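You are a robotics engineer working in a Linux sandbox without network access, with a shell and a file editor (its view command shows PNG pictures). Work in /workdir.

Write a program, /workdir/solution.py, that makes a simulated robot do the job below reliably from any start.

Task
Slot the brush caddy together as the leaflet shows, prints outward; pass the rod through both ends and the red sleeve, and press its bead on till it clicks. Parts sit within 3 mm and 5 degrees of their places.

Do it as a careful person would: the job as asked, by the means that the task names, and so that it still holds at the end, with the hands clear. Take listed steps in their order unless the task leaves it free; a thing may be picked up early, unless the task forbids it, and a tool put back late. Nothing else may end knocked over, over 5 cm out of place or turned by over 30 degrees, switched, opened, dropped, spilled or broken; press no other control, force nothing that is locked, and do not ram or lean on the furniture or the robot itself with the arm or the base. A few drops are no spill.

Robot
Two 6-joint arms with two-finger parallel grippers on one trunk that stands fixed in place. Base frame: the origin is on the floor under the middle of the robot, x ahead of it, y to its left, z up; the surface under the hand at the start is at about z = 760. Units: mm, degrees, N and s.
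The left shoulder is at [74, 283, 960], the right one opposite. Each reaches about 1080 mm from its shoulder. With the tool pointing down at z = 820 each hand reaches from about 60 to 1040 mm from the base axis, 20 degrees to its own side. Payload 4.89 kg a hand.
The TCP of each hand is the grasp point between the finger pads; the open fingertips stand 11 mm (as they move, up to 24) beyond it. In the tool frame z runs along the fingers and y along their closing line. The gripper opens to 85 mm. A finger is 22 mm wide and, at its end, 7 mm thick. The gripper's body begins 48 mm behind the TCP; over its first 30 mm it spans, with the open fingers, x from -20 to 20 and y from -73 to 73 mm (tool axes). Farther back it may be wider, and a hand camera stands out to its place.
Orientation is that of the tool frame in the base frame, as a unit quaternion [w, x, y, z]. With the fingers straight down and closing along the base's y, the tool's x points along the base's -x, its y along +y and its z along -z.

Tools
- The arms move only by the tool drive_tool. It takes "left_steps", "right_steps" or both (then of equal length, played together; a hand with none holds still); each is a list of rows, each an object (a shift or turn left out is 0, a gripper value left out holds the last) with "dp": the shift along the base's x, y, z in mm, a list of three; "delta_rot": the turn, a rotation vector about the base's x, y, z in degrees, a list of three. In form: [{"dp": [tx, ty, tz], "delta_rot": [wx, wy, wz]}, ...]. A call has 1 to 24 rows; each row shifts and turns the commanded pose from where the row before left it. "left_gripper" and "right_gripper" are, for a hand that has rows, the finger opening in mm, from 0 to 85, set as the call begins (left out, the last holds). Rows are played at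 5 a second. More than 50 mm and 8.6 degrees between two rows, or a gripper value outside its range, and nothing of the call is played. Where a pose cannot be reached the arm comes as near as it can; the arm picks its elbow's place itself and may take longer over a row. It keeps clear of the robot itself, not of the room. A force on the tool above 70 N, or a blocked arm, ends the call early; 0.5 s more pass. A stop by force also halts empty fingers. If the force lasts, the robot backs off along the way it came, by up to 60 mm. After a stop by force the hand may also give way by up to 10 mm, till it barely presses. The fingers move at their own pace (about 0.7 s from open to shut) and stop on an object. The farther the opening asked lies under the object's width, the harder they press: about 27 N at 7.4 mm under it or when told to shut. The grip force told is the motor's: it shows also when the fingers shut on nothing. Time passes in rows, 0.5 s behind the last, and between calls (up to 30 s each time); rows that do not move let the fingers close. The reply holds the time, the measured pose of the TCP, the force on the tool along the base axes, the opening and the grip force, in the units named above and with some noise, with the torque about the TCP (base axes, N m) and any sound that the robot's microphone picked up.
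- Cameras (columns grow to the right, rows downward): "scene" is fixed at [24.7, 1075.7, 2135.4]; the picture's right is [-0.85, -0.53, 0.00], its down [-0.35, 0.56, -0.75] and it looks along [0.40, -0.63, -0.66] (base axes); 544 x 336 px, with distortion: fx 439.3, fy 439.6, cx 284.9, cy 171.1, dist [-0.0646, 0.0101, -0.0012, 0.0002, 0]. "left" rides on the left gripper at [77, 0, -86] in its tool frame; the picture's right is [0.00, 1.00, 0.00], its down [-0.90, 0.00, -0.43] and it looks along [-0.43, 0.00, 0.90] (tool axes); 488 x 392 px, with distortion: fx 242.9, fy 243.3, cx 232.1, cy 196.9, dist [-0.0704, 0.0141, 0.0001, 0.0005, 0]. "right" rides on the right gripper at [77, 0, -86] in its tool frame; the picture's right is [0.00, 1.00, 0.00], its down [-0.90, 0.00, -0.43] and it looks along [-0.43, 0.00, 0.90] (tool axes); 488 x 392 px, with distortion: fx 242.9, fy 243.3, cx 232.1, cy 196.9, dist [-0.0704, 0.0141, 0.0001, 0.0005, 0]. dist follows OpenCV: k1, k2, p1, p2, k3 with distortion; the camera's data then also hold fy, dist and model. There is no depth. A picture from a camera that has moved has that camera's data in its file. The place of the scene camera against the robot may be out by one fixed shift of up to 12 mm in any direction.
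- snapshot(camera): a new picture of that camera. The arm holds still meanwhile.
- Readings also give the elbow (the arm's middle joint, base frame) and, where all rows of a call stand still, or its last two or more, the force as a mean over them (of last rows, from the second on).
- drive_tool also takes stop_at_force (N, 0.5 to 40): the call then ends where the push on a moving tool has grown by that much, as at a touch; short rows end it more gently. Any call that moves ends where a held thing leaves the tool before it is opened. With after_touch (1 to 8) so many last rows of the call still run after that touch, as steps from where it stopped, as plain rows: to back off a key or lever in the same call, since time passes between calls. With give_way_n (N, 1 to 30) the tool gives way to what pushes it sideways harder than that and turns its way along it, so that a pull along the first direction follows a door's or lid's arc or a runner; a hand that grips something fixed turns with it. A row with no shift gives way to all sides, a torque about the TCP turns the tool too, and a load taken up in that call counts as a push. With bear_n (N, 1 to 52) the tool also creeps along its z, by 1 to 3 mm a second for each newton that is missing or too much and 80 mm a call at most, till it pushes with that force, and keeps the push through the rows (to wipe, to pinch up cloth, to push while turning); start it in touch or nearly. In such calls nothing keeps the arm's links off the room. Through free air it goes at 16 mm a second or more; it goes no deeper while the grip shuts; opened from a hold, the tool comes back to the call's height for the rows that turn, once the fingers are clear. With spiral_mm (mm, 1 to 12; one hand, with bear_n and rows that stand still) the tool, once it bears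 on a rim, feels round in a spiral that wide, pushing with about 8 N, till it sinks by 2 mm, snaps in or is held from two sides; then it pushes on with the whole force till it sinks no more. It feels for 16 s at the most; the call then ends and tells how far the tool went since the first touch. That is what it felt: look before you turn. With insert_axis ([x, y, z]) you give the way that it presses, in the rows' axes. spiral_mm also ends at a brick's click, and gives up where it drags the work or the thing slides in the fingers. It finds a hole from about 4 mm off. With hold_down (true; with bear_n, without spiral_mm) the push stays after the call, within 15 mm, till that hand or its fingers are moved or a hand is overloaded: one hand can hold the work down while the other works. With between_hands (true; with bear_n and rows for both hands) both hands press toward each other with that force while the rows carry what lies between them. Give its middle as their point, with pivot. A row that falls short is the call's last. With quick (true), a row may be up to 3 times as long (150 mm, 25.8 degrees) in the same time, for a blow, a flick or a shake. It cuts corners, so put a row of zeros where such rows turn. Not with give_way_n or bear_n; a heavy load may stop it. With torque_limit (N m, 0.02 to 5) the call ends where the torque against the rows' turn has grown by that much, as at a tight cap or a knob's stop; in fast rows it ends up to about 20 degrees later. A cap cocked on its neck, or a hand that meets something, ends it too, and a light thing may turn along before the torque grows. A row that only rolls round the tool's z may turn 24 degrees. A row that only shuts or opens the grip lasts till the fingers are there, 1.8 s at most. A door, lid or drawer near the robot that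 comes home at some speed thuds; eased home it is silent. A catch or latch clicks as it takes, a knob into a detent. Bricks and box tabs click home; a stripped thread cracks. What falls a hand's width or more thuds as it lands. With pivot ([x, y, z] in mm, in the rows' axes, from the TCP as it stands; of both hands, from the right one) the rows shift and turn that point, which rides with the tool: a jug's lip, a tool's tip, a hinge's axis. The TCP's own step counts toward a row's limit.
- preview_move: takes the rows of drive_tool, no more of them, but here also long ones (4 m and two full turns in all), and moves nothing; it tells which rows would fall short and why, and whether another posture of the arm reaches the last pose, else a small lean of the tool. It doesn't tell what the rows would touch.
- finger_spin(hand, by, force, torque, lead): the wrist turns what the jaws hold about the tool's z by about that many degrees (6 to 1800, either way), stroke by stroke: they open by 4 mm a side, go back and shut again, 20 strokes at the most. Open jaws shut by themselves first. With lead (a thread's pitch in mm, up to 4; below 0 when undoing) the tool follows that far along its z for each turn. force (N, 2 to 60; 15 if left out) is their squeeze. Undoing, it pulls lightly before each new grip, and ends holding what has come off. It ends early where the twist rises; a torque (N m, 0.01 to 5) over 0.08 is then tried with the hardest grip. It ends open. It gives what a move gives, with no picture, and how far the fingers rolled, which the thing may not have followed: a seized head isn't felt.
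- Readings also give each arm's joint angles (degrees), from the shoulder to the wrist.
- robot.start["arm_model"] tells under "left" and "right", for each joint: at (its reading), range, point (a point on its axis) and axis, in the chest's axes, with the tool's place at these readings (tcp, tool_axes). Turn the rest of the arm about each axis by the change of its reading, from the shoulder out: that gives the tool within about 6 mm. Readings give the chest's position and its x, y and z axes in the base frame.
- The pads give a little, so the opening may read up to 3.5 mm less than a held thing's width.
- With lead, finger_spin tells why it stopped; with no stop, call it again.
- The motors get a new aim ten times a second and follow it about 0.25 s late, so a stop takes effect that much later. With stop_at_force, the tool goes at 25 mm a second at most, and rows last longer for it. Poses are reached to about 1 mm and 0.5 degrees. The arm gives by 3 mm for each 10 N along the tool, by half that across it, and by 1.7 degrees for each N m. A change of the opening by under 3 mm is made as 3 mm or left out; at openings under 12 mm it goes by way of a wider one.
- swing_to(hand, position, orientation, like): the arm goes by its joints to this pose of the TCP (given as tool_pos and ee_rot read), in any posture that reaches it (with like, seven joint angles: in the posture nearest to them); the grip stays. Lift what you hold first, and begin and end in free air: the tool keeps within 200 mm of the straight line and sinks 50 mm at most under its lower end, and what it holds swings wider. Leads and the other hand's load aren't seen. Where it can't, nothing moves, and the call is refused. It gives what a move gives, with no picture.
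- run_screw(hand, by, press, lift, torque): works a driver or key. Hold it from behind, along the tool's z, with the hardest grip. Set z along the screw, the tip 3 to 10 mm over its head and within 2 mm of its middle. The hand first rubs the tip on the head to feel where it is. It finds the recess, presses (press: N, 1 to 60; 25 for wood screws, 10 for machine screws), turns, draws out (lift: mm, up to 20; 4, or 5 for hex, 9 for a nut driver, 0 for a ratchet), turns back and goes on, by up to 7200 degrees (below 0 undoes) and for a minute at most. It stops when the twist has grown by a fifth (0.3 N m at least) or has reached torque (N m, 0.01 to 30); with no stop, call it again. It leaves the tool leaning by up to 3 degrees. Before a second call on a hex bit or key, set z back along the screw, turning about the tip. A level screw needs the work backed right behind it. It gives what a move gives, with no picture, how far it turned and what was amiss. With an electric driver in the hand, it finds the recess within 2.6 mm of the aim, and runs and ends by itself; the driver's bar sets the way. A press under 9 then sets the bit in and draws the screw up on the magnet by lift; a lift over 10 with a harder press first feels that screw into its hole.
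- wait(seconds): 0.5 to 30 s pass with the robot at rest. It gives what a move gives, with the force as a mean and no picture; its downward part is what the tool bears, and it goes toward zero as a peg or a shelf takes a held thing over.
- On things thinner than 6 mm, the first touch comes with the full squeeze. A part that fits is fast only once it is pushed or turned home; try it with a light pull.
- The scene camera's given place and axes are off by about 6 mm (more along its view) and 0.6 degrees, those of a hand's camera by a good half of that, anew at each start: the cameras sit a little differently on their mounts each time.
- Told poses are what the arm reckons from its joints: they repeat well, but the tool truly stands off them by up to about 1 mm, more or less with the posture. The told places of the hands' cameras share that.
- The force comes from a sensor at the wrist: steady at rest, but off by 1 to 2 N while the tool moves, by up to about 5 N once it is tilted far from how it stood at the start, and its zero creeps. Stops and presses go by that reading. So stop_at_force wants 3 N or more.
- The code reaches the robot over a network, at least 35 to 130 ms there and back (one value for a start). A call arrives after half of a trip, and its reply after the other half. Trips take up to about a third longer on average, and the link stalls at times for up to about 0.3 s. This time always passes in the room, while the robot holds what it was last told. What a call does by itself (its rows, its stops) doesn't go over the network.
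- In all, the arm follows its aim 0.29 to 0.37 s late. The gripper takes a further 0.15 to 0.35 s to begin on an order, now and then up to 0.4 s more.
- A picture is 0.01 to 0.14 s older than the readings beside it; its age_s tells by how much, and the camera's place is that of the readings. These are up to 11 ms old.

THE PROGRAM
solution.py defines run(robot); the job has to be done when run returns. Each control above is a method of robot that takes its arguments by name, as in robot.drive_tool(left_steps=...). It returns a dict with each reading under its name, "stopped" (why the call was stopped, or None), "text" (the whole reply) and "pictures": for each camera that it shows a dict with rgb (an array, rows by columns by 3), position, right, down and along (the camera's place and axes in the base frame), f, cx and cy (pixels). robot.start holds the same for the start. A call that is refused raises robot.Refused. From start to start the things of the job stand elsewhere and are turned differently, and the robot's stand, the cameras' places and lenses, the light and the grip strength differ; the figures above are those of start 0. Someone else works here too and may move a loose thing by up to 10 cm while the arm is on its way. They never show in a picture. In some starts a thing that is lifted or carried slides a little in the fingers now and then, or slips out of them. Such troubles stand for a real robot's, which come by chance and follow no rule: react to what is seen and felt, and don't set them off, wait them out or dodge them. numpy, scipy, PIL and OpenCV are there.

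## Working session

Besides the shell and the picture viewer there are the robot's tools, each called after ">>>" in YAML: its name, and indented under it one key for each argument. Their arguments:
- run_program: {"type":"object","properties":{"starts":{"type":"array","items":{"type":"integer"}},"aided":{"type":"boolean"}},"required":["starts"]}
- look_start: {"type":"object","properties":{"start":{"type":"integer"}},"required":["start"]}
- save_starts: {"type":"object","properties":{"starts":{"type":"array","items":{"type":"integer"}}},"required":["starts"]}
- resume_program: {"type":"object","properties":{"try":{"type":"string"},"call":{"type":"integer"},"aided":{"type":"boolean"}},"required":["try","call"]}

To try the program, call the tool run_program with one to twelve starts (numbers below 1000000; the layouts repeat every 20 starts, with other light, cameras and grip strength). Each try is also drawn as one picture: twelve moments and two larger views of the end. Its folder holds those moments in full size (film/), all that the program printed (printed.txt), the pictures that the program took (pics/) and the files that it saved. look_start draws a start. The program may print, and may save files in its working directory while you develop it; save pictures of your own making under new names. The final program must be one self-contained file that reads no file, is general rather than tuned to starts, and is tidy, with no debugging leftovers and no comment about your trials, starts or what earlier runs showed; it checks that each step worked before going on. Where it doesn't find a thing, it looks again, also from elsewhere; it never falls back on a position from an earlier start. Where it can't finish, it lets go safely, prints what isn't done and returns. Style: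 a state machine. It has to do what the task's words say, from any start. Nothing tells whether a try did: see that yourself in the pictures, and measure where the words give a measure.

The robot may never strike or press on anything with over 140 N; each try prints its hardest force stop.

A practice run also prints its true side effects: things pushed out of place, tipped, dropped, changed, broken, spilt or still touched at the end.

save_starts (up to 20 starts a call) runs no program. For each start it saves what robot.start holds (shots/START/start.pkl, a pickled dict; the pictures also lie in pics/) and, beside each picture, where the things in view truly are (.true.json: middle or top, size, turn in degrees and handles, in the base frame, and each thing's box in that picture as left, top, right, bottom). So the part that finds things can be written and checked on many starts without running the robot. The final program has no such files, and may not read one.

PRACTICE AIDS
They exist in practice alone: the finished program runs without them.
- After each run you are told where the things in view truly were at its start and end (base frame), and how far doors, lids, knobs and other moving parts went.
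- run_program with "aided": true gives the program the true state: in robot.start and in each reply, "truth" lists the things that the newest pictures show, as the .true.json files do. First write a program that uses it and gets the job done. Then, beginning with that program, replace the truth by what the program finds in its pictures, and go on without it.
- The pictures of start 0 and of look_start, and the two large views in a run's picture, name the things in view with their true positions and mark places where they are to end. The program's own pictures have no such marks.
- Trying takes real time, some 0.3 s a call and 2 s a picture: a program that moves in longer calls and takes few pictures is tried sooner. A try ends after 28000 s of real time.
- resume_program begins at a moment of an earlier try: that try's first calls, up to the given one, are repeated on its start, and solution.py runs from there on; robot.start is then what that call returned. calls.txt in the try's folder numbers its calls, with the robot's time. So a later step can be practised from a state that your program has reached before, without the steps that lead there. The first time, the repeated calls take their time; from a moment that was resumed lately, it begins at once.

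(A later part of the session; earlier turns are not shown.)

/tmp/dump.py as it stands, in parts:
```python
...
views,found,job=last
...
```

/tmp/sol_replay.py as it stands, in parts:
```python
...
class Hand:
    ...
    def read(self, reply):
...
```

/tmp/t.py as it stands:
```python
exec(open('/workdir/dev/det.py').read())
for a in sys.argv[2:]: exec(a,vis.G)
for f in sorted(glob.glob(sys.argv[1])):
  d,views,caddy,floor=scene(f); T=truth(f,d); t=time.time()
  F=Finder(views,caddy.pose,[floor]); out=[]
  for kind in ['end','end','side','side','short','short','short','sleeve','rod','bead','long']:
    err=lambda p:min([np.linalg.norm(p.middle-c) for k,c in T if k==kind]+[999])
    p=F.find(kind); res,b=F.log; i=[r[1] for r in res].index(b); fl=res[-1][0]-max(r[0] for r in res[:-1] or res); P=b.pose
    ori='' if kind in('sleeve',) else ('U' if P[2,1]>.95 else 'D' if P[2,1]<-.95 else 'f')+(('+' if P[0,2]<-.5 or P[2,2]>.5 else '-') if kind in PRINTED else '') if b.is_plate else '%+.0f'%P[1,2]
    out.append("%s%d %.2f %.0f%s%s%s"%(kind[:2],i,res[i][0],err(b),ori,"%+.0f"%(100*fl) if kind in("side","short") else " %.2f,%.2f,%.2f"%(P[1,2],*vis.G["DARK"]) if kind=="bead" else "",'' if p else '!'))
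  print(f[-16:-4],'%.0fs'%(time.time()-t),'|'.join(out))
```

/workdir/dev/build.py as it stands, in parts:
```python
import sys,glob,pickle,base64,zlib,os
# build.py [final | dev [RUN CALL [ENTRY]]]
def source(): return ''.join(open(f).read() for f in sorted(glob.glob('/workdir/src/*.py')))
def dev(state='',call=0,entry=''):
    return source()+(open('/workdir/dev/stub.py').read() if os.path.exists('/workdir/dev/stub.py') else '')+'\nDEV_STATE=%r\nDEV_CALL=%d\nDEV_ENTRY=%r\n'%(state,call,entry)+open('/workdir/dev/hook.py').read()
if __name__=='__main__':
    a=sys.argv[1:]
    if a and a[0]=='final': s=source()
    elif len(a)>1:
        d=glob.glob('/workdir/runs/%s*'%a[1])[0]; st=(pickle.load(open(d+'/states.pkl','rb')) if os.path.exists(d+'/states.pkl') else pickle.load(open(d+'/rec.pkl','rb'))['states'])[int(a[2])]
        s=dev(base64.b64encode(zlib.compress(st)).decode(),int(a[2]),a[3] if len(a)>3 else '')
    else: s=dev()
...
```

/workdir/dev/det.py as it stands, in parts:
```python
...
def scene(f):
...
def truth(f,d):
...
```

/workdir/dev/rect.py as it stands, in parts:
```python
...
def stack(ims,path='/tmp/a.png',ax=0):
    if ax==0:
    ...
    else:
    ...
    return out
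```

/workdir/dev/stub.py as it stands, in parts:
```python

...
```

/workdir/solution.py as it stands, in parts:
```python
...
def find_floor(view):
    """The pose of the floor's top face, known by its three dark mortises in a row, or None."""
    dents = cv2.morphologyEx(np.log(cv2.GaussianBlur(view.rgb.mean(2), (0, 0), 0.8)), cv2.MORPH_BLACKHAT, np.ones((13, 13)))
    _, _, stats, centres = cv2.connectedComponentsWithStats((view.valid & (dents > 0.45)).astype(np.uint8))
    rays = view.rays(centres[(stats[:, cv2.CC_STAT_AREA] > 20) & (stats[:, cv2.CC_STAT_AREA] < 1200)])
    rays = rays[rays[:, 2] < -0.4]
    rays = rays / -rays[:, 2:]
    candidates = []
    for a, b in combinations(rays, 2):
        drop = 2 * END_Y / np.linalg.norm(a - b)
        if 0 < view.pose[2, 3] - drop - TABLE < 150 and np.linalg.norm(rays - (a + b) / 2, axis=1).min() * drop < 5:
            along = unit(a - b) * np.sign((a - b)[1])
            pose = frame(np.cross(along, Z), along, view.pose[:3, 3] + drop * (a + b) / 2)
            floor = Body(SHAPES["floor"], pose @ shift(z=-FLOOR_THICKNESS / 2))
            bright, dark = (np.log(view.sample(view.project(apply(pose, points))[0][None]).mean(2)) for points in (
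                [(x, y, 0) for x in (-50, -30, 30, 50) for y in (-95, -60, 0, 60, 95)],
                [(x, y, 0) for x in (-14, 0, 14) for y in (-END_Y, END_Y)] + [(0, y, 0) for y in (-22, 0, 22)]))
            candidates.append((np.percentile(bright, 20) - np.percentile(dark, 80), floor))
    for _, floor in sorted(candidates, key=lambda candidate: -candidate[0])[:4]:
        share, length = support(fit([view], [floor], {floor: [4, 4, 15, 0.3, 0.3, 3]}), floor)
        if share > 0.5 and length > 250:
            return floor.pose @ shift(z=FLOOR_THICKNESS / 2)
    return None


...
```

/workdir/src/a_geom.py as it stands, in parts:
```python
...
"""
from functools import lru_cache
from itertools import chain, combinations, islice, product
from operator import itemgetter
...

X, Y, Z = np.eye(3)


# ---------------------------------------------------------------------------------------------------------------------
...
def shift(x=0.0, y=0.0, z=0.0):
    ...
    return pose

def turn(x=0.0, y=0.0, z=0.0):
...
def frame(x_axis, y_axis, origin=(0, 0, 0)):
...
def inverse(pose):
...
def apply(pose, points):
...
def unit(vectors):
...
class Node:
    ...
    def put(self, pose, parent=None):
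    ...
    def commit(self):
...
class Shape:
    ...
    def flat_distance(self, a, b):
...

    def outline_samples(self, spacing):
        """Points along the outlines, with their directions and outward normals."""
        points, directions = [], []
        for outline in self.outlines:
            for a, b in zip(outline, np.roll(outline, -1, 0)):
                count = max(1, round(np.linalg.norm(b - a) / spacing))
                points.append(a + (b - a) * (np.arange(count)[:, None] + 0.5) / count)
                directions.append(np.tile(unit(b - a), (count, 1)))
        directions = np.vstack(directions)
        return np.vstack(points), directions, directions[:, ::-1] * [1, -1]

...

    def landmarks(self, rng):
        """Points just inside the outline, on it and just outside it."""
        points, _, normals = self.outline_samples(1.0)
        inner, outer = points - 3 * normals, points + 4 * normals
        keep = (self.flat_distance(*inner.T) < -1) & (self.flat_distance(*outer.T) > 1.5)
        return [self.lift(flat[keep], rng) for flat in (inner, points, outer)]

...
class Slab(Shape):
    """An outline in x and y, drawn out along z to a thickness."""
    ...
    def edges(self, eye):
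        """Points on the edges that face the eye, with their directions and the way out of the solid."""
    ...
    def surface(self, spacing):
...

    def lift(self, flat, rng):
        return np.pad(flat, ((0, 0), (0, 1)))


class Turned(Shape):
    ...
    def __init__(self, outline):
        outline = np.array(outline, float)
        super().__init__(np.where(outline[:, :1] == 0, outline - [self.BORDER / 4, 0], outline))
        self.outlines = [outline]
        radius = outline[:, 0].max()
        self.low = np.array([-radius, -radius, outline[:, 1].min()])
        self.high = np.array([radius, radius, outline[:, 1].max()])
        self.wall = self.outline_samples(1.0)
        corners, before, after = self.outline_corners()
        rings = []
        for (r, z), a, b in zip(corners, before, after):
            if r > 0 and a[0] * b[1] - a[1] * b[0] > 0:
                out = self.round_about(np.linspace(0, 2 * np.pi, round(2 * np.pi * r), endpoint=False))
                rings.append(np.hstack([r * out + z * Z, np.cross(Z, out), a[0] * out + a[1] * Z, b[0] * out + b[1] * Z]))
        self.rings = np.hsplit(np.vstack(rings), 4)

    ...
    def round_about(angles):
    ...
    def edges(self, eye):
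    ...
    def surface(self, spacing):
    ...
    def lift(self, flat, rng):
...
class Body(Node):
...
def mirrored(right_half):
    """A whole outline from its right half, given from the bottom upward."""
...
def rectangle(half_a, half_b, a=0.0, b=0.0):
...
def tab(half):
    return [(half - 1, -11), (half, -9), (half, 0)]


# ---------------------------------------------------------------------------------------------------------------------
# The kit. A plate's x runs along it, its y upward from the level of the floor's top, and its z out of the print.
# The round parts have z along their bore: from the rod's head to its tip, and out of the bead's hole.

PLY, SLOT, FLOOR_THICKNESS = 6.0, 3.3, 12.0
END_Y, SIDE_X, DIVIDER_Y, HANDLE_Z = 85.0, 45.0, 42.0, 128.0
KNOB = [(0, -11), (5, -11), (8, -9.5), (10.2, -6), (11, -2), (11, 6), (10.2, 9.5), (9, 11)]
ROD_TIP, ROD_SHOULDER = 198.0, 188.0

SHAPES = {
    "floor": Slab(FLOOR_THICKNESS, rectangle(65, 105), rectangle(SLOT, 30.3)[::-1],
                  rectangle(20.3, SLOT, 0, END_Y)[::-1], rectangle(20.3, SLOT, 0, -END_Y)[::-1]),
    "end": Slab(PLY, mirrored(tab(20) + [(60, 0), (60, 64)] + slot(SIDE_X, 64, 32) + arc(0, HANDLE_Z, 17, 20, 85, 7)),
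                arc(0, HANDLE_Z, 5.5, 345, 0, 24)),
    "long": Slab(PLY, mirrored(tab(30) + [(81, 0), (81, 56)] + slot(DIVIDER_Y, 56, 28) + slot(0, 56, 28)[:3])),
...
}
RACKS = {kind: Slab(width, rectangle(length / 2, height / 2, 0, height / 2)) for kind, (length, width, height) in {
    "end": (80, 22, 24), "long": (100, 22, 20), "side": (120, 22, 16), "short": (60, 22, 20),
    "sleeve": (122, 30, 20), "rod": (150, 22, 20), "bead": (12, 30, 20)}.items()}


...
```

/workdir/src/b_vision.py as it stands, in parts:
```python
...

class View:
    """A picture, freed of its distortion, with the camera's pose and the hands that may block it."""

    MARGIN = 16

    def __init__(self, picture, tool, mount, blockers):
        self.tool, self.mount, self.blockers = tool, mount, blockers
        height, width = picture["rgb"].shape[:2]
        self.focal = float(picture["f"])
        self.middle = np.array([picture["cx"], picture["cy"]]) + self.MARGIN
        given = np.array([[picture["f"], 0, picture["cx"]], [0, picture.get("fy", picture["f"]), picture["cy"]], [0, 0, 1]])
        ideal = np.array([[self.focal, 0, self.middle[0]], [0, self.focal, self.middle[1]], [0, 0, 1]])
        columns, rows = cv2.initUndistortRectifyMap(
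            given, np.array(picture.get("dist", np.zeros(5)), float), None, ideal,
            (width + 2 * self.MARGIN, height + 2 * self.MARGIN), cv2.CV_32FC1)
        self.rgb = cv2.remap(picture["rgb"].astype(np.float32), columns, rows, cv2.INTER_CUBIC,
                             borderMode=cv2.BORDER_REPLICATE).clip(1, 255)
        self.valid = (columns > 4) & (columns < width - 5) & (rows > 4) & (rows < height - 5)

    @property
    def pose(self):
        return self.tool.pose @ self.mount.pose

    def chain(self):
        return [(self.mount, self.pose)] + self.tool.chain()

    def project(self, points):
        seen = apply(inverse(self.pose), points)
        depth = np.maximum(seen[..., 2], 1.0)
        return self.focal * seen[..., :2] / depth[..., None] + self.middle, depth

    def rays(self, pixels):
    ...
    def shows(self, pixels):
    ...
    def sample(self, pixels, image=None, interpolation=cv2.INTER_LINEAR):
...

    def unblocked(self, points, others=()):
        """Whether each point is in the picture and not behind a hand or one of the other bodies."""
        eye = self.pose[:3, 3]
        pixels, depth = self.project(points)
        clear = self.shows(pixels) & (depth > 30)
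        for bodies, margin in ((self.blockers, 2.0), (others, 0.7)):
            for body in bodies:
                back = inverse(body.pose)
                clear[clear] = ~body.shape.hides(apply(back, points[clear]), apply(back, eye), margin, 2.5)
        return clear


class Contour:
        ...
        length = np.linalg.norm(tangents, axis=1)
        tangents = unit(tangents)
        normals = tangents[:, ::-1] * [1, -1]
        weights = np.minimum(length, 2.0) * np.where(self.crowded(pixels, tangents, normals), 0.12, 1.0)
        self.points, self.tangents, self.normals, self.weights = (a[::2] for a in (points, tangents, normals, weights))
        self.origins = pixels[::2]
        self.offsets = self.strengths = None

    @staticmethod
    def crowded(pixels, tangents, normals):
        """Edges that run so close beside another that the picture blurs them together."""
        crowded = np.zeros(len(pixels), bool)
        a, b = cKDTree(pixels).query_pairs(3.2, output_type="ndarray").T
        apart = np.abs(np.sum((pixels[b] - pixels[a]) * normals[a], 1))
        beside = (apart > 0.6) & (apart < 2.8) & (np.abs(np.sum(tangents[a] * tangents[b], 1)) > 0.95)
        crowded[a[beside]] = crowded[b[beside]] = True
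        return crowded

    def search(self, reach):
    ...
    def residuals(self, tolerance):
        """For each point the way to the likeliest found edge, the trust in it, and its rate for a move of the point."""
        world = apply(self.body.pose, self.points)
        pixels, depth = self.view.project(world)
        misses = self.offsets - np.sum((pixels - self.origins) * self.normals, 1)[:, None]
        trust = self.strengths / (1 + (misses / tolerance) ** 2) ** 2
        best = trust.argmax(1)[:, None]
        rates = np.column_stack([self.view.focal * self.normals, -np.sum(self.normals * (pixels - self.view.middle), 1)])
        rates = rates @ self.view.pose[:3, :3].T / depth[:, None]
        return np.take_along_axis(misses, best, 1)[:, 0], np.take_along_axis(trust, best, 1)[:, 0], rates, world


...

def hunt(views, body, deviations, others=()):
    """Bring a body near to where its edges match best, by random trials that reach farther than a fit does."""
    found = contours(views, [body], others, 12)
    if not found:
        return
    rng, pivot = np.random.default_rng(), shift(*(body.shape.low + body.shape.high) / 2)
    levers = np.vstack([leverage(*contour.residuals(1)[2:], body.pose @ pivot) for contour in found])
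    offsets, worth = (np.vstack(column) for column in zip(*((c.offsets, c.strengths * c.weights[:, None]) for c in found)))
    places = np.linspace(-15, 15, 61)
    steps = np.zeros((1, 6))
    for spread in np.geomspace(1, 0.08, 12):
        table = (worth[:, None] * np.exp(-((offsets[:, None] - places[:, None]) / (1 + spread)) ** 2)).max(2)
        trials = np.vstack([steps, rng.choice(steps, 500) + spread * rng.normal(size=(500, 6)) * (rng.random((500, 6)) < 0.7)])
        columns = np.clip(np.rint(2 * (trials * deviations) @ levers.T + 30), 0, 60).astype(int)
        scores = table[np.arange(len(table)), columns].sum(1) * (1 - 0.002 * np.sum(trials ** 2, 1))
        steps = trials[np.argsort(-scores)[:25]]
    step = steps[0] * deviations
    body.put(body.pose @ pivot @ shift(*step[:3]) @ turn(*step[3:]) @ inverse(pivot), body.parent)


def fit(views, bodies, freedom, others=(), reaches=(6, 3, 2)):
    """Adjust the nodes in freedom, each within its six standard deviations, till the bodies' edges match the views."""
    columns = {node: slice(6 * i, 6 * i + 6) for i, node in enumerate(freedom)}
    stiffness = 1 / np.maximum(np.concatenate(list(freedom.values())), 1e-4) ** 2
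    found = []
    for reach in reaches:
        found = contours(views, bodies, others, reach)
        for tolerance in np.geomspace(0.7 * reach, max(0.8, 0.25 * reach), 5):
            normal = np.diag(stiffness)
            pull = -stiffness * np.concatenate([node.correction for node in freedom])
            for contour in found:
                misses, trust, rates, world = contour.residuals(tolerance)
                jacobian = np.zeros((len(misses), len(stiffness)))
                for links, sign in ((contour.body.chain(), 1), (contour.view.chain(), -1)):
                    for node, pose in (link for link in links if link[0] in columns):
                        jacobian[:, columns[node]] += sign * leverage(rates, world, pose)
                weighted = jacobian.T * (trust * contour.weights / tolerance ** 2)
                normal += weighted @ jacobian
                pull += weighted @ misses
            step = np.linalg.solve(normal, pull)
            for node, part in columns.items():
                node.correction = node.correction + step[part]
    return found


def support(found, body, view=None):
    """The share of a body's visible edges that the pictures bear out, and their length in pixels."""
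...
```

```bash
cd /workdir; cp -r src /tmp/src_old; rm dev/stub.py dev/e[1-5].py dev/t[1-4].py dev/g1.py dev/seg*.py
python - <<'E'
import re
def sub(f,*pairs):
    s=open(f).read()
    for a,b in pairs:
        assert s.count(a)==1,(f,a,s.count(a))
        s=s.replace(a,b)
    open(f,'w').write(s)
sub('src/a_geom.py',
('from functools import lru_cache\n','from collections import Counter\nfrom contextlib import contextmanager, suppress\nfrom enum import Enum, auto\nfrom functools import lru_cache\n'),
('X, Y, Z = np.eye(3)\n','X, Y, Z = np.eye(3)\nRNG = np.random.default_rng(0)\n'),
('def landmarks(self, rng):','def landmarks(self):'),
('self.lift(flat[keep], rng)','self.lift(flat[keep])'),
('    def lift(self, flat, rng):\n        return np.pad','    @staticmethod\n    def lift(flat):\n        return np.pad'),
('    def lift(self, flat, rng):\n        return flat[:, :1] * self.round_about(rng.','    def lift(self, flat):\n        return flat[:, :1] * self.round_about(RNG.'),
('''                rings.append(np.hstack([r * out + z * Z, np.cross(Z, out), a[0] * out + a[1] * Z, b[0] * out + b[1] * Z]))
''','''                rings.append(np.hstack([r * out + z * Z, np.cross(Z, out), *(n[0] * out + n[1] * Z for n in (a, b))]))
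'''),
('''    def outline_samples(self, spacing):''','''    @property
    def middle(self):
        return (self.low + self.high) / 2

    def outline_samples(self, spacing):'''),
('''    return [(half - 1, -11), (half, -9), (half, 0)]
''','''    return [(half - 1, -11), (half, -9), (half, 0)]


def block(length, height):
    return rectangle(length / 2, height / 2, 0, height / 2)


def trestles(length, height):
    return mirrored([(length / 2, 0), (length / 2, height), (length / 2 - 12, height), (length / 2 - 12, 1)])
'''),
('''RACKS = {kind: Slab(width, rectangle(length / 2, height / 2, 0, height / 2)) for kind, (length, width, height) in {
    "end": (80, 22, 24), "long": (100, 22, 20), "side": (120, 22, 16), "short": (60, 22, 20),
    "sleeve": (122, 30, 20), "rod": (150, 22, 20), "bead": (12, 30, 20)}.items()}
''','''KIT = Counter(end=2, side=2, short=3, sleeve=1, rod=1, bead=1, long=1)
PRINTED = ("end", "side")
RACKS = {"end": Slab(22, block(80, 24)), "long": Slab(22, block(100, 20)), "side": Slab(22, block(120, 16)),
         "short": Slab(22, block(60, 20)), "sleeve": Slab(30, trestles(122, 20)), "rod": Slab(22, trestles(150, 20)),
         "bead": Slab(30, block(12, 20))}
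BOARD = Slab(BOARD_THICKNESS, rectangle(130, 400))
'''),
('PLY, SLOT, FLOOR_THICKNESS = 6.0, 3.3, 12.0','PLY, SLOT, FLOOR_THICKNESS, BOARD_THICKNESS = 6.0, 3.3, 12.0, 40.0'),
('ROD_TIP, ROD_SHOULDER = 198.0, 188.0','KNOB_HALF, ROD_SHOULDER, ROD_TIP = 11.0, 188.0, 198.0'),
)
sub('src/b_vision.py',
('''        given = np.array([[picture["f"], 0, picture["cx"]], [0, picture.get("fy", picture["f"]), picture["cy"]], [0, 0, 1]])
''','''        given = np.array([[self.focal, 0, picture["cx"]], [0, picture.get("fy", self.focal), picture["cy"]], [0, 0, 1]])
'''),
('''        rates = np.column_stack([self.view.focal * self.normals, -np.sum(self.normals * (pixels - self.view.middle), 1)])
        rates = rates @ self.view.pose[:3, :3].T / depth[:, None]
''','''        inward = -np.sum(self.normals * (pixels - self.view.middle), 1)
        rates = np.column_stack([self.view.focal * self.normals, inward]) @ self.view.pose[:3, :3].T / depth[:, None]
'''),
('''    rng, pivot = np.random.default_rng(), shift(*(body.shape.low + body.shape.high) / 2)
''','''    pivot = shift(*body.shape.middle)
'''),
('''    offsets, worth = (np.vstack(column) for column in zip(*((c.offsets, c.strengths * c.weights[:, None]) for c in found)))
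''','''    offsets = np.vstack([contour.offsets for contour in found])
    worth = np.vstack([contour.strengths * contour.weights[:, None] for contour in found])
'''),
('''        trials = np.vstack([steps, rng.choice(steps, 500) + spread * rng.normal(size=(500, 6)) * (rng.random((500, 6)) < 0.7)])
''','''        trials = np.vstack([steps, RNG.choice(steps, 500) + spread * random_steps(500)])
'''),
('''def hunt(views''','''def random_steps(*count):
    """Random shifts and turns, each of which leaves some of its six ways alone."""
    return RNG.normal(size=(*count, 6)) * (RNG.random((*count, 6)) < 0.6)


def hunt(views'''),
('''    """Adjust the nodes in freedom, each within its six standard deviations, till the bodies' edges match the views."""''',
 '''    """Adjust the nodes in freedom, each within its six deviations, till the bodies' edges match the views."""'''),
)
E
cat > src/c_find.py <<'E'
# ---------------------------------------------------------------------------------------------------------------------
# Finding things

LEVELS = FLOOR_LEVEL, BOARD_LEVEL, TABLE_LEVEL = np.array([0, -FLOOR_THICKNESS, -FLOOR_THICKNESS - BOARD_THICKNESS])
WORKTOP = 760.0

# Samples of each paint from the shade to full light, as tints less the tint of the floor's top
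PAINTS = {
    "cream": [(-0.05, 0.12, -1.0), (-0.07, 0.14, -0.5), (-0.11, 0.21, -0.1), (-0.14, 0.28, 0.25)],
    "sky": [(-0.26, 0.38, -1.15), (-0.24, 0.35, -0.8), (-0.31, 0.44, -0.4), (-0.33, 0.45, 0.1)],
    "wood": [(0.17, -0.2, -1.4), (0.13, -0.16, -0.9), (0.03, -0.05, -0.45), (0.05, -0.09, -0.2), (0, 0, 0)],
    "yellow": [(0.08, -0.72, -1.1), (0.08, -0.62, -0.6), (0.02, -0.55, -0.2), (0.0, -0.42, 0.1)],
    "red": [(1.0, 0.29, -2.0), (0.95, 0.29, -1.4), (0.8, 0.29, -0.9)],
    "blue": [(-0.4, 0.82, -2.0), (-0.42, 0.82, -1.3), (-0.38, 0.75, -0.6)],
    "board": [(0.15, -0.05, -1.2), (0.12, -0.06, -0.65), (0.08, 0.02, -0.55), (0.03, 0.11, -0.4)],
    "table": [(-0.24, 0.22, -0.35), (-0.25, 0.23, 0.1)],
    "black": [(-0.3, 0.5, -2.4), (-0.15, 0.19, -2.4), (-0.25, 0.36, -1.8), (-0.15, 0.19, -1.6), (-0.16, 0.22, -1.1)],
}
PAINT_OF = {"floor": "wood", "end": "cream", "side": "sky", "long": "wood", "short": "yellow", "sleeve": "red",
            "rod": "wood", "bead": "blue"}


class Part(Body):
    """A part of the kit. Its parent is the caddy once it is in there, a tool while it is held, and else nothing."""

    def __init__(self, kind, local, parent=None):
        super().__init__(SHAPES[kind], local, parent)
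        self.kind, self.points = kind, surface_of(kind)
        self.is_plate, self.is_lost = isinstance(self.shape, Slab), False

    @property
    def middle(self):
        return apply(self.pose, self.shape.middle)

    def racks(self, board):
        """The rack that would hold this part, if it stands on the board's level as a racked one does."""
        pose, foot = self.pose, apply(self.pose, self.points)[:, 2].min() - board
        if abs(pose[2, 2]) > 0.15 or abs(foot - (0 if self.is_plate else 14)) > 6:
            return []
        along = unit(np.cross(pose[:3, 2], Z) if self.is_plate else pose[:3, 2] * [1, 1, 0])
        return [Body(RACKS[self.kind], frame(along, Z, (*self.middle[:2], board)))]

    def symmetries(self):
        """The turns that leave the part as it is. For round parts the first points their y downward."""
        if self.is_plate:
            return [np.eye(4)] + [turn(y=180)] * (self.kind not in PRINTED)
        level = turn(z=np.degrees(np.arctan2(self.pose[2, 0], -self.pose[2, 1])))
        return [level @ turn(z=spin) @ flip for spin in range(0, 360, 15)
                for flip in [np.eye(4)] + [turn(y=180)] * (self.kind == "sleeve")]


@lru_cache(maxsize=None)
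def surface_of(kind):
    return SHAPES[kind].surface(4.0)


def dark_spots(channel, size):
    """How much darker than its surroundings each pixel is, for spots up to that size."""
    return cv2.morphologyEx(np.log(cv2.GaussianBlur(channel, (0, 0), 0.8)), cv2.MORPH_BLACKHAT, np.ones((size, size)))


def floor_pose(view):
    """The pose of the floor's top face, known by its three dark mortises in a row, or None."""
    spots = view.valid & (dark_spots(view.rgb.mean(2), 13) > 0.45)
    _, _, stats, centres = cv2.connectedComponentsWithStats(spots.astype(np.uint8))
    rays = view.rays(centres[(stats[:, cv2.CC_STAT_AREA] > 20) & (stats[:, cv2.CC_STAT_AREA] < 1200)])
    rays = rays[rays[:, 2] < -0.4]
    rays = rays / -rays[:, 2:]
    candidates = []
    for a, b in combinations(rays, 2):
        drop = 2 * END_Y / np.linalg.norm(a - b)
        if 0 < view.pose[2, 3] - drop - WORKTOP < 150 and np.linalg.norm(rays - (a + b) / 2, axis=1).min() * drop < 5:
            along = unit(a - b) * np.sign((a - b)[1])
            pose = frame(np.cross(along, Z), along, view.pose[:3, 3] + drop * (a + b) / 2)
            floor = Body(SHAPES["floor"], pose @ shift(z=-FLOOR_THICKNESS / 2))
            bright, dark = (np.log(view.colours(apply(pose, points)).mean(1)) for points in (
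                [(x, y, 0) for x in (-50, -30, 30, 50) for y in (-95, -60, 0, 60, 95)],
                [(x, y, 0) for x in (-14, 0, 14) for y in (-END_Y, END_Y)] + [(0, y, 0) for y in (-22, 0, 22)]))
            candidates.append((np.percentile(bright, 20) - np.percentile(dark, 80), floor))
    for _, floor in sorted(candidates, key=itemgetter(0), reverse=True)[:4]:
        share, length = support(fit([view], [floor], {floor: [4, 4, 15, 0.3, 0.3, 3]}), floor)
        if share > 0.5 and length > 250:
            return floor.pose @ shift(z=FLOOR_THICKNESS / 2)
    return None


def tints(rgb):
    """Colours as the logarithms of red against green, of blue against green, and of green."""
    red, green, blue = np.moveaxis(np.log(rgb), -1, 0)
    return np.stack([red - green, blue - green, green], -1)


def floor_tint(views, floor):
    """How the camera of these views renders the floor's top."""
    points = apply(floor.pose, list(product(range(-56, 57, 16), range(-72, 73, 16), [FLOOR_THICKNESS / 2])))
    return np.median(np.vstack([tints(view.colours(points))[view.unblocked(points)] for view in views]), 0)


def paint_map(view):
    """For each pixel the name of the nearest paint, or none where all are far off."""
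    scale = np.array([1, 1, 0.2])
    samples = np.vstack(list(PAINTS.values())) * scale
    names = np.array([name for name, tones in PAINTS.items() for _ in tones])
    seen = tints(cv2.GaussianBlur(view.rgb, (0, 0), 0.8) + 1) - view.camera.floor_tint
    gap, nearest = cKDTree(samples).query(seen * scale)
    return np.where(gap < 0.1 + 0.2 * np.linalg.norm(samples[nearest, :2], axis=-1), names[nearest], "none")


def edge_map(view):
    change = np.linalg.norm(np.gradient(cv2.GaussianBlur(view.rgb, (0, 0), 0.8), axis=(0, 1)), axis=(0, 3))
    return cv2.GaussianBlur(np.clip(change / 14 - 0.4, 0, 1), (0, 0), 1.0)


def random_turns(shape, count, resting):
    """Random orientations: any at all, or those in which the shape would stand or lie on a level top."""
    if not resting:
        return Rotation.from_quat(RNG.normal(size=(count, 4))).as_matrix()
    rests = [turn(x=90), turn(x=90), turn(x=-90), turn()] if isinstance(shape, Slab) else [turn(x=90)]
    spins = Rotation.from_rotvec(np.outer(RNG.uniform(-np.pi, np.pi, count), Z)).as_matrix()
    return spins @ RNG.choice(rests, count)[:, :3, :3]


def climb(score, turns, places, freedom):
    """Improve many poses at once by ever smaller random steps. Returns them with their scores."""
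    for spread in np.geomspace(12, 1, 24):
        steps = spread * np.multiply(freedom, random_steps(len(turns), 12))
        steps[:, 0] = 0
        twists = Rotation.from_rotvec(steps[..., 3:].reshape(-1, 3), degrees=True).as_matrix()
        turns, places = twists.reshape(-1, 12, 3, 3) @ turns[:, None], places[:, None] + steps[..., :3]
        scores = score(turns, places)
        best = np.arange(len(turns)), scores.argmax(1)
        turns, places, scores = turns[best], places[best], scores[best]
    return turns, places, scores


def shows_print(views, plate, others):
    """Whether the plate's print is on its +z face: the face that the views show with more of other colours."""
    grid = plate.points[(plate.points[:, 2] > 0) & (plate.shape.flat_distance(*plate.points[:, :2].T) < -7)]
    verdict = 0.0
    for view in views:
        eye = apply(inverse(plate.pose), view.pose[:3, 3])
        points = apply(plate.pose, grid * [1, 1, np.sign(eye[2])])
        points = points[view.unblocked(points, others)]
        if abs(unit(eye)[2]) > 0.3 and len(points) > 40:
            hues = tints(view.colours(points))[:, :2]
            mottled = np.mean(np.linalg.norm(hues - np.median(hues, 0), axis=1) > 0.09)
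            verdict += len(points) * unit(eye)[2] * np.clip(mottled - 0.1, -0.1, 0.1)
    return verdict > 0


def toward_hole(views, bead, others):
    """The turn that points a bead's z at the dark spot of its hole."""
    ways = unit(RNG.normal(size=(1500, 3)))
    mouths, darkness, weight = apply(bead.pose, 10 * ways), 0, 0.5
    for view in views:
        eye = apply(inverse(bead.pose), view.pose[:3, 3])
        size = 2 * round(6 * view.focal / np.linalg.norm(eye)) + 1
        facing = np.maximum(ways @ unit(eye) - 0.45, 0) * view.unblocked(mouths, others) * (size / 9) ** 2
        darkness = darkness + facing * view.colours(mouths, dark_spots(view.rgb[..., 2], size))
        weight = weight + facing
    way = ways[np.argmax(darkness / weight)]
    across = unit(np.cross(way, ways.mean(0)))
    return frame(across, np.cross(way, across))


class Finder:
    """Finds loose parts in any pose. The views vote for the cells that bear a paint or an edge, a part's shape is
    laid through the cells with most votes, and the likeliest poses are put to the test of its edges."""

    CELL = 4.0
    LOW, HIGH = np.array([-240, -480, TABLE_LEVEL]), np.array([220, 480, 160])

    def __init__(self, views, caddy, known):
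        self.views, self.caddy, self.known = views, caddy, []
        self.size = ((self.HIGH - self.LOW) / self.CELL).astype(int)
        self.cells = self.LOW + self.CELL * np.indices(self.size).reshape(3, -1).T
        self.possible = (np.abs(self.cells[:, 0]) < 160) | (self.cells[:, 2] < 10)
        self.pixels = [self.pixel_numbers(view, apply(caddy, self.cells[self.possible])) for view in views]
        self.paints = [paint_map(view) for view in views]
        self.voters = [view.valid & (paints != "black") for view, paints in zip(views, self.paints)]
        self.edge_votes = (self.tally(edge_map(view) * voters for view, voters in zip(views, self.voters))
                           / (self.tally(self.voters) + 2))
        for part in known:
            self.explain(part)

    @staticmethod
    def pixel_numbers(view, points):
        """The pixel that shows each point; for points out of sight it is one that is never valid."""
        pixels, depth = view.project(points)
        pixels = np.clip(np.rint(pixels), 0, np.array(view.valid.shape[::-1]) - 1).astype(np.int32)
        return (pixels[:, 1] * view.valid.shape[1] + pixels[:, 0]) * (depth > 60) * (depth < 600)

    def explain(self, part):
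        """Take the pixels that show a known part out of the vote."""
        self.known.append(part)
        own = [PAINT_OF[part.kind], "none"] + ["blue"] * (part.kind == "rod")
        for view, paints, voters in zip(self.views, self.paints, self.voters):
            pixels, depth = view.project(apply(part.pose, part.points))
            shown, covered = view.shows(pixels) & (depth > 30), np.zeros(paints.shape, np.uint8)
            for pixel, distance in zip(pixels[shown], depth[shown]):
                cv2.circle(covered, np.rint(pixel).astype(int).tolist(), round(4 * view.focal / distance), 1, -1)
            voters &= ~((covered > 0) & np.isin(paints, own))

    def tally(self, images):
        """For each cell the sum of what the views' images hold where they show it."""
        total = np.zeros(len(self.possible), np.float32)
        total[self.possible] = sum(np.float32(image).ravel()[pixels] for image, pixels in zip(images, self.pixels))
        return total

    def paint_votes(self, paint):
        """For each cell how well the views agree that it bears the paint. Bare ground behind it counts against it."""
        ground, ayes, noes = ["board", "table"] + ["wood"] * (paint != "wood"), [], []
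        for view, paints, voters in zip(self.views, self.paints, self.voters):
            ayes.append((cv2.GaussianBlur(np.float32(paints == paint), (0, 0), 1.0) > 0.45) & voters)
            bare = cv2.erode(np.uint8(np.isin(paints, ground)), np.ones((3, 3))) * view.valid
            noes.append(3 * bare + 0.5 * (voters & ~ayes[-1]))
        ayes, noes = self.tally(ayes), self.tally(noes)
        return (ayes + 0.3) / (ayes + noes + 2.5)

    def evidence(self, kind):
        """What speaks for a part of this kind: weights, each for some votes at some points of the part."""
        inner, rim, outer = SHAPES[kind].landmarks()
        paint = self.paint_votes(PAINT_OF[kind])
        if kind == "rod":
            head, blue = rim[:, 2] < KNOB_HALF, self.paint_votes("blue")
            terms = [(0.5, blue, inner[head]), (0.5, paint, inner[~head]), (-0.4, paint, outer[~head])]
        else:
            terms = [(1, paint, inner), (-0.6, paint, outer)]
        return terms + [(0.5 if PAINT_OF[kind] == "wood" else 0.25, self.edge_votes, rim)]

    def guesses(self, kind, evidence, resting):
        """Distinct poses for a part of this kind, the likeliest first."""
        shape, rim = SHAPES[kind], evidence[-1][2]
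        _, seed_votes, seed_points = evidence[0]
        middle = seed_points.mean(0)

        def score(turns, places):
            total = 0
            for weight, votes, points in evidence:
                points = (points[::1 + len(points) // 64] - middle) @ turns.swapaxes(-1, -2) + places[..., None, :]
                cells = np.moveaxis(np.rint((points - self.LOW) / self.CELL).astype(int), -1, 0)
                total += weight * votes[np.ravel_multi_index(cells, self.size, "clip")].mean(-1)
            return total

        odds = np.maximum(seed_votes - 0.5 * seed_votes.max(), 0).astype(float) ** 3
        seeds = self.cells[RNG.choice(len(odds), 20000, p=odds / odds.sum())]
        turns = random_turns(shape, len(seeds), resting)
        places = seeds - np.einsum("nij,nj->ni", turns, RNG.choice(seed_points, len(seeds)) - middle)
        freedom = [1, 1, 1, not resting, not resting, 1]
        if resting and isinstance(shape, Slab):
            foot = np.minimum(turns[:, 2] * (shape.low - middle), turns[:, 2] * (shape.high - middle)).sum(1)
            places[:, 2], freedom[2] = LEVELS[np.abs(places[:, 2] + foot - LEVELS[:, None]).argmin(0)] - foot, 0
        best = np.argsort(-score(turns, places))[:200]
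        turns, places, scores = climb(score, turns[best], places[best], freedom)
        tried = []
        for index in np.argsort(-scores):
            pose = self.caddy @ frame(*turns[index].T[:2], places[index]) @ shift(*-middle)
            if all(np.percentile(earlier.query(apply(pose, rim))[0], 90) > 14 for earlier in tried):
                tried.append(cKDTree(apply(pose, rim)))
                yield pose

    def test(self, kind, pose):
        """The share of its edges that a part has in the views when it is fitted from this pose on, and that part."""
        part = Part(kind, pose)
        near = [view for view in self.views if self.pixel_numbers(view, part.middle[None])[0]]
        board = self.caddy[2, 3] + BOARD_LEVEL
        hunt(near, part, [4, 4, 4, 3, 3, 3], self.known + part.racks(board))
        share, length = support(fit(near, [part], {part: [3] * 6}, self.known + part.racks(board), (3, 2)), part)
        part.commit()
        middle = apply(inverse(self.caddy), part.middle)
        return share * length / (length + 20) * np.all((self.LOW < middle) & (middle < self.HIGH)), part

    def find(self, kind, least_share):
        """One more part of this kind, or None."""
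        evidence, tests = self.evidence(kind), []
        for pose in islice(chain(*zip(self.guesses(kind, evidence, True), self.guesses(kind, evidence, False))), 8):
            if kind == "bead":
                pose = pose @ toward_hole(self.views, Part(kind, pose), self.known)
            tests.append(self.test(kind, pose))
            if tests[-1][0] > 0.7:
                break
        if kind in ("side", "short", "long"):
            upended = shift(*SHAPES[kind].middle) @ turn(x=180) @ shift(*-SHAPES[kind].middle)
            tests.append(self.test(kind, max(tests, key=itemgetter(0))[1].pose @ upended))
        share, part = max(tests, key=itemgetter(0))
        if share < least_share:
            return None
        if kind in PRINTED and not shows_print(self.views, part, self.known):
            part.put(part.pose @ turn(y=180))
        self.explain(part)
        return part


E
python - <<'E'
def sub(f,*pairs):
    s=open(f).read()
    for a,b in pairs:
        assert s.count(a)==1,(f,a,s.count(a))
        s=s.replace(a,b)
    open(f,'w').write(s)
sub('/workdir/src/b_vision.py',
('''class View:
''','''class Camera(Node):
    """A hand camera's pose on its tool, and the tint in which it renders the caddy's floor."""

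    floor_tint = None


class View:
'''),
('''tool, mount, blockers):
        self.tool, self.mount, self.blockers = tool, mount, blockers''','''tool, camera, blockers):
        self.tool, self.camera, self.blockers = tool, camera, blockers'''),
('self.tool.pose @ self.mount.pose','self.tool.pose @ self.camera.pose'),
('[(self.mount, self.pose)]','[(self.camera, self.pose)]'),
('''    def unblocked(''','''    def colours(self, points, image=None):
        return self.sample(self.project(points)[0][None], image)[0]

    def unblocked('''),
)
E
tail -c 200 src/a_geom.py | cat -A | tail -4; tail -c 100 src/b_vision.py | cat -A | tail -3
```

```text
def hand_surface(gap):$
    return np.vstack([apply(pose, shape.surface(12.0 if shape is WRIST else 4.0)) for shape, pose in hand_shapes(gap)])$
$
$
    return sum(c.residuals(1.5)[1] @ c.weights for c in mine) / max(length, 1e-9), 2 * length$
$
$
```

```bash
cd /workdir; cat > /tmp/t2.py <<'E'
exec(open('/workdir/dev/det.py').read())
for f in sorted(glob.glob(sys.argv[1])):
  d,views,caddy,floor=scene(f); T=truth(f,d); t=time.time()
  F=Finder(views,caddy.pose,[floor]); 
  for kind in ['end','end','side','side','short','short','short','sleeve']: F.find(kind,.6)
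  c=[c for k,c in T if k=='rod'][0]
  ev=F.evidence('rod')
  for res in (True,False):
    for pose in islice(F.guesses('rod',ev,res),4):
        s,p=F.test('rod',pose); print(res,apply(inverse(pose),c)-[0,0,93.5],'%.2f'%s,apply(inverse(p.pose),c)-[0,0,93.5],p.pose[:3,2])
E
OMP_NUM_THREADS=1 python /tmp/t2.py 'runs/014_start16/det.pkl' & OMP_NUM_THREADS=1 python /tmp/t2.py 'runs/014_start3/det.pkl' > /tmp/o3; wait; echo; cat /tmp/o3
```

```text
True [ 0.9  -1.71 -0.74] 0.65 [ 0.87  2.18 -0.42] [ 0.63  0.78 -0.02]
True [10.99 -1.14 -0.56] 0.64 [ 1.45  1.26 -0.47] [ 0.63  0.78 -0.01]
True [-105.61   -6.73  154.24] 0.31 [-111.47   -7.97  152.23] [ 0.57 -0.82 -0.02]
True [-216.46   -6.25   65.85] 0.36 [-219.34    5.33   62.7 ] [ 0.9  -0.42 -0.06]
False [ 5.72  0.8  -1.46] 0.64 [ 0.27  2.04 -0.4 ] [ 0.63  0.78 -0.02]
False [ 2.68  7.58 -1.47] 0.65 [ 0.43  2.38 -0.39] [ 0.63  0.78 -0.02]
False [-12.52   5.72  -1.59] 0.57 [-4.59  4.41 -0.96] [0.63 0.77 0.08]
False [-14.09  -6.59  -2.25] 0.64 [-0.88 -0.12 -0.54] [0.61 0.79 0.01]

True [-0.24 -2.18  0.67] 0.61 [-0.31  0.84 -0.15] [ 0.46  0.89 -0.04]
True [ 93.11  -3.11 -93.58] 0.30 [ 92.89  -1.48 -92.08] [ 0.89 -0.46 -0.07]
True [-44.36  -3.23  -9.02] 0.40 [-43.6    7.95 -15.58] [-0.    1.   -0.01]
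True [  51.45   -6.37 -170.84] 0.26 [  48.14   -3.8  -170.58] [ 0.08 -1.    0.  ]
False [-2.9   0.33 -0.36] 0.61 [-0.69 -0.5  -0.18] [ 0.46  0.89 -0.04]
False [-22.94  37.17 -10.23] 0.41 [-24.42  31.81  -9.48] [0.57 0.73 0.37]
False [-13.01  24.21  -4.67] 0.43 [-8.74 17.15 -2.47] [0.54 0.83 0.16]
False [ 11.    94.26 -90.83] 0.30 [ 11.44  92.27 -91.97] [ 0.89 -0.45 -0.06]
```

```bash
cd /workdir; python - <<'E'
def sub(f,*pairs):
    s=open(f).read()
    for a,b in pairs:
        assert s.count(a)==1,(f,a,s.count(a))
        s=s.replace(a,b)
    open(f,'w').write(s)
sub('/workdir/src/c_find.py',
('''        def score(turns, places):
            total = 0
            for weight, votes, points in evidence:
                points = (points[::1 + len(points) // 64] - middle) @ turns.swapaxes(-1, -2) + places[..., None, :]
                cells = np.moveaxis(np.rint((points - self.LOW) / self.CELL).astype(int), -1, 0)
                total += weight * votes[np.ravel_multi_index(cells, self.size, "clip")].mean(-1)
            return total

''','''        score = partial(self.score, [(weight, votes, points - middle) for weight, votes, points in evidence])
'''),
('''        middle = seed_points.mean(0)

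''','''        middle = seed_points.mean(0)
'''),
('''    def guesses(''','''    def score(self, evidence, turns, places):
        """The weight of the evidence for poses in the caddy's frame."""
        total = 0
        for weight, votes, points in evidence:
            points = points[::1 + len(points) // 64] @ turns.swapaxes(-1, -2) + places[..., None, :]
            cells = np.moveaxis(np.rint((points - self.LOW) / self.CELL).astype(int), -1, 0)
            total += weight * votes[np.ravel_multi_index(cells, self.size, "clip")].mean(-1)
        return total

    def guesses('''),
('''        evidence, tests = self.evidence(kind), []
''','''        evidence, tests = self.evidence(kind), []

        def merit(test):
            pose = inverse(self.caddy) @ test[1].pose
            return test[0] + 0.4 * self.score(evidence, pose[:3, :3], pose[:3, 3])

'''),
('max(tests, key=itemgetter(0))[1].pose','max(tests, key=merit)[1].pose'),
('share, part = max(tests, key=itemgetter(0))','share, part = max(tests, key=merit)'),
('''        if share < least_share:''','''        self.dbg=[(t[0],(merit(t)-t[0])/.4) for t in tests]
        if share < least_share:'''),
)
sub('/workdir/src/a_geom.py',('import lru_cache','import lru_cache, partial'))
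sub('/workdir/src/f_job.py',('Both lean toward each other, well above the work.','Both lean inward, well above the work.'))
E
sed -i "s/    out.append(\"%s%d/    if kind in('rod','bead','long'): print('   ',kind,' '.join('%.2f,%.2f'%x for x in F.dbg))\n    out.append(\"%s%d/" /tmp/t.py
OMP_NUM_THREADS=1 python /tmp/t.py 'runs/014_start1*/det.pkl' > /tmp/o1 & OMP_NUM_THREADS=1 python /tmp/t.py 'runs/014_start[358]/det.pkl'; wait; cat /tmp/o1
```

```text
    rod 0.61,0.69 0.61,0.74 0.30,0.59 0.62,0.70 0.41,0.58 0.63,0.67 0.26,0.53 0.41,0.63
    bead 0.65,0.58 0.65,0.61
    long 0.83,0.48 0.63,0.38
4_start3/det 48s en1 0.74 1|en1 0.74 2|si2 0.77 0|si2 0.82 1|sh2 0.81 1|sh2 0.80 1|sh2 0.80 1|sl1 0.75 1|ro8 0.63 1|be2 0.65 2|lo2 0.83 0
    rod 0.70,0.79
    bead 0.74,0.71
    long 0.79,0.47 0.60,0.39
4_start5/det 38s en1 0.73 1|en1 0.74 1|si2 0.82 1|si2 0.76 1|sh2 0.84 1|sh2 0.82 1|sh3 0.77 1|sl1 0.76 1|ro1 0.70 2|be1 0.74 1|lo2 0.79 1
    rod 0.78,0.87
    bead 0.89,0.68
    long 0.88,0.83 0.63,0.63
4_start8/det 46s en1 0.78 1|en2 0.81 1|si2 0.88 0|si2 0.86 1|sh2 0.81 0|sh2 0.81 0|sh2 0.77 0|sl1 0.83 1|ro1 0.78 1|be1 0.89 1|lo2 0.88 1
    rod 0.78,0.89
    bead 0.78,0.69
    long 0.81,0.55 0.56,0.40
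4_start1/det 44s en1 0.74 1|en1 0.77 1|si2 0.75 0|si2 0.84 0|sh4 0.80 1|sh4 0.75 1|sh3 0.79 1|sl1 0.78 0|ro1 0.78 2|be1 0.78 1|lo2 0.81 1
    rod 0.39,0.18 0.00,0.36 0.44,0.22 0.00,0.23 0.52,0.34 0.00,0.23 0.44,0.27 0.00,0.28
    bead 0.26,0.12 0.26,0.20 0.52,0.22 0.53,0.27 0.13,0.18 0.27,0.17 0.41,0.17 0.28,0.14
    long 0.63,0.68 0.86,0.77 0.65,0.51
_start12/det 35s en1 0.82 1|en1 0.85 1|si2 0.81 0|si2 0.83 1|sh2 0.82 1|sh2 0.85 1|sh3 0.88 1|sl1 0.85 0|ro8 0.52 !|be8 0.53 !|lo3 0.86 0
    rod 0.64,0.72 0.65,0.73 0.33,0.62 0.61,0.71 0.45,0.65 0.57,0.68 0.32,0.61 0.68,0.67
    bead 0.75,0.68
    long 0.80,0.76 0.55,0.52
_start16/det 40s en1 0.77 1|en1 0.75 1|si2 0.72 1|si3 0.77 1|sh2 0.84 1|sh2 0.83 1|sh2 0.83 1|sl1 0.70 1|ro8 0.68 18|be1 0.75 1|lo2 0.80 2
```

```bash
cd /workdir; sed -i 's/test\[0\] + 0.4 \* self.score/test[0] + self.score/; /self.dbg=/d' src/c_find.py; sed -i '/F.dbg/d' /tmp/t.py; sed -i "s/min(\[np.linalg.norm(p.middle-c) for k,c in T if k==kind\]+\[999\]) if p/min([np.linalg.norm(p.middle-c) for k,c in T if k==kind]+[999])+('U' if p.pose[2,1]>.9 else 'D' if p.pose[2,1]<-.9 else 'f')*p.is_plate if p/" /tmp/t.py
OMP_NUM_THREADS=1 python /tmp/t.py 'runs/014_start1*/det.pkl' > /tmp/o1 & OMP_NUM_THREADS=1 python /tmp/t.py 'runs/014_start[358]/det.pkl'; wait; cat /tmp/o1; python dev/build.py dev
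```

```text
4_start3/det 48s en1 0.74 1U|en1 0.74 2U|si2 0.77 0U|si2 0.82 1f|sh2 0.81 1U|sh2 0.80 1U|sh2 0.80 1U|sl1 0.75 1|ro8 0.63 1|be2 0.65 2|lo2 0.83 0U
4_start5/det 39s en1 0.73 1U|en1 0.74 1U|si2 0.82 1f|si2 0.76 1U|sh2 0.84 1f|sh2 0.82 1U|sh3 0.77 1U|sl1 0.76 1|ro1 0.70 2|be1 0.74 1|lo2 0.79 1U
4_start8/det 45s en1 0.78 1U|en2 0.81 1f|si2 0.88 0f|si2 0.86 1U|sh2 0.81 0U|sh2 0.81 0U|sh2 0.77 0U|sl1 0.83 1|ro1 0.78 1|be1 0.89 1|lo2 0.88 1f
4_start1/det 44s en1 0.74 1U|en1 0.77 1U|si2 0.75 0f|si2 0.84 0U|sh4 0.80 1U|sh4 0.79 1U|sh2 0.75 1U|sl1 0.79 0|ro1 0.78 2|be1 0.77 1|lo2 0.81 1U
_start12/det 36s en1 0.83 1U|en1 0.85 1f|si2 0.81 1U|si2 0.83 1U|sh2 0.82 1U|sh2 0.85 1U|sh3 0.88 1f|sl1 0.85 0|ro8 0.42 !|be8 0.53 !|lo3 0.86 0f
_start16/det 41s en1 0.77 1U|en1 0.75 1f|si2 0.72 1U|si2 0.77 1U|sh2 0.84 1U|sh2 0.83 1U|sh2 0.83 1U|sl2 0.70 1|ro8 0.65 2|be1 0.75 1|lo2 0.80 2f
1832 lines
```

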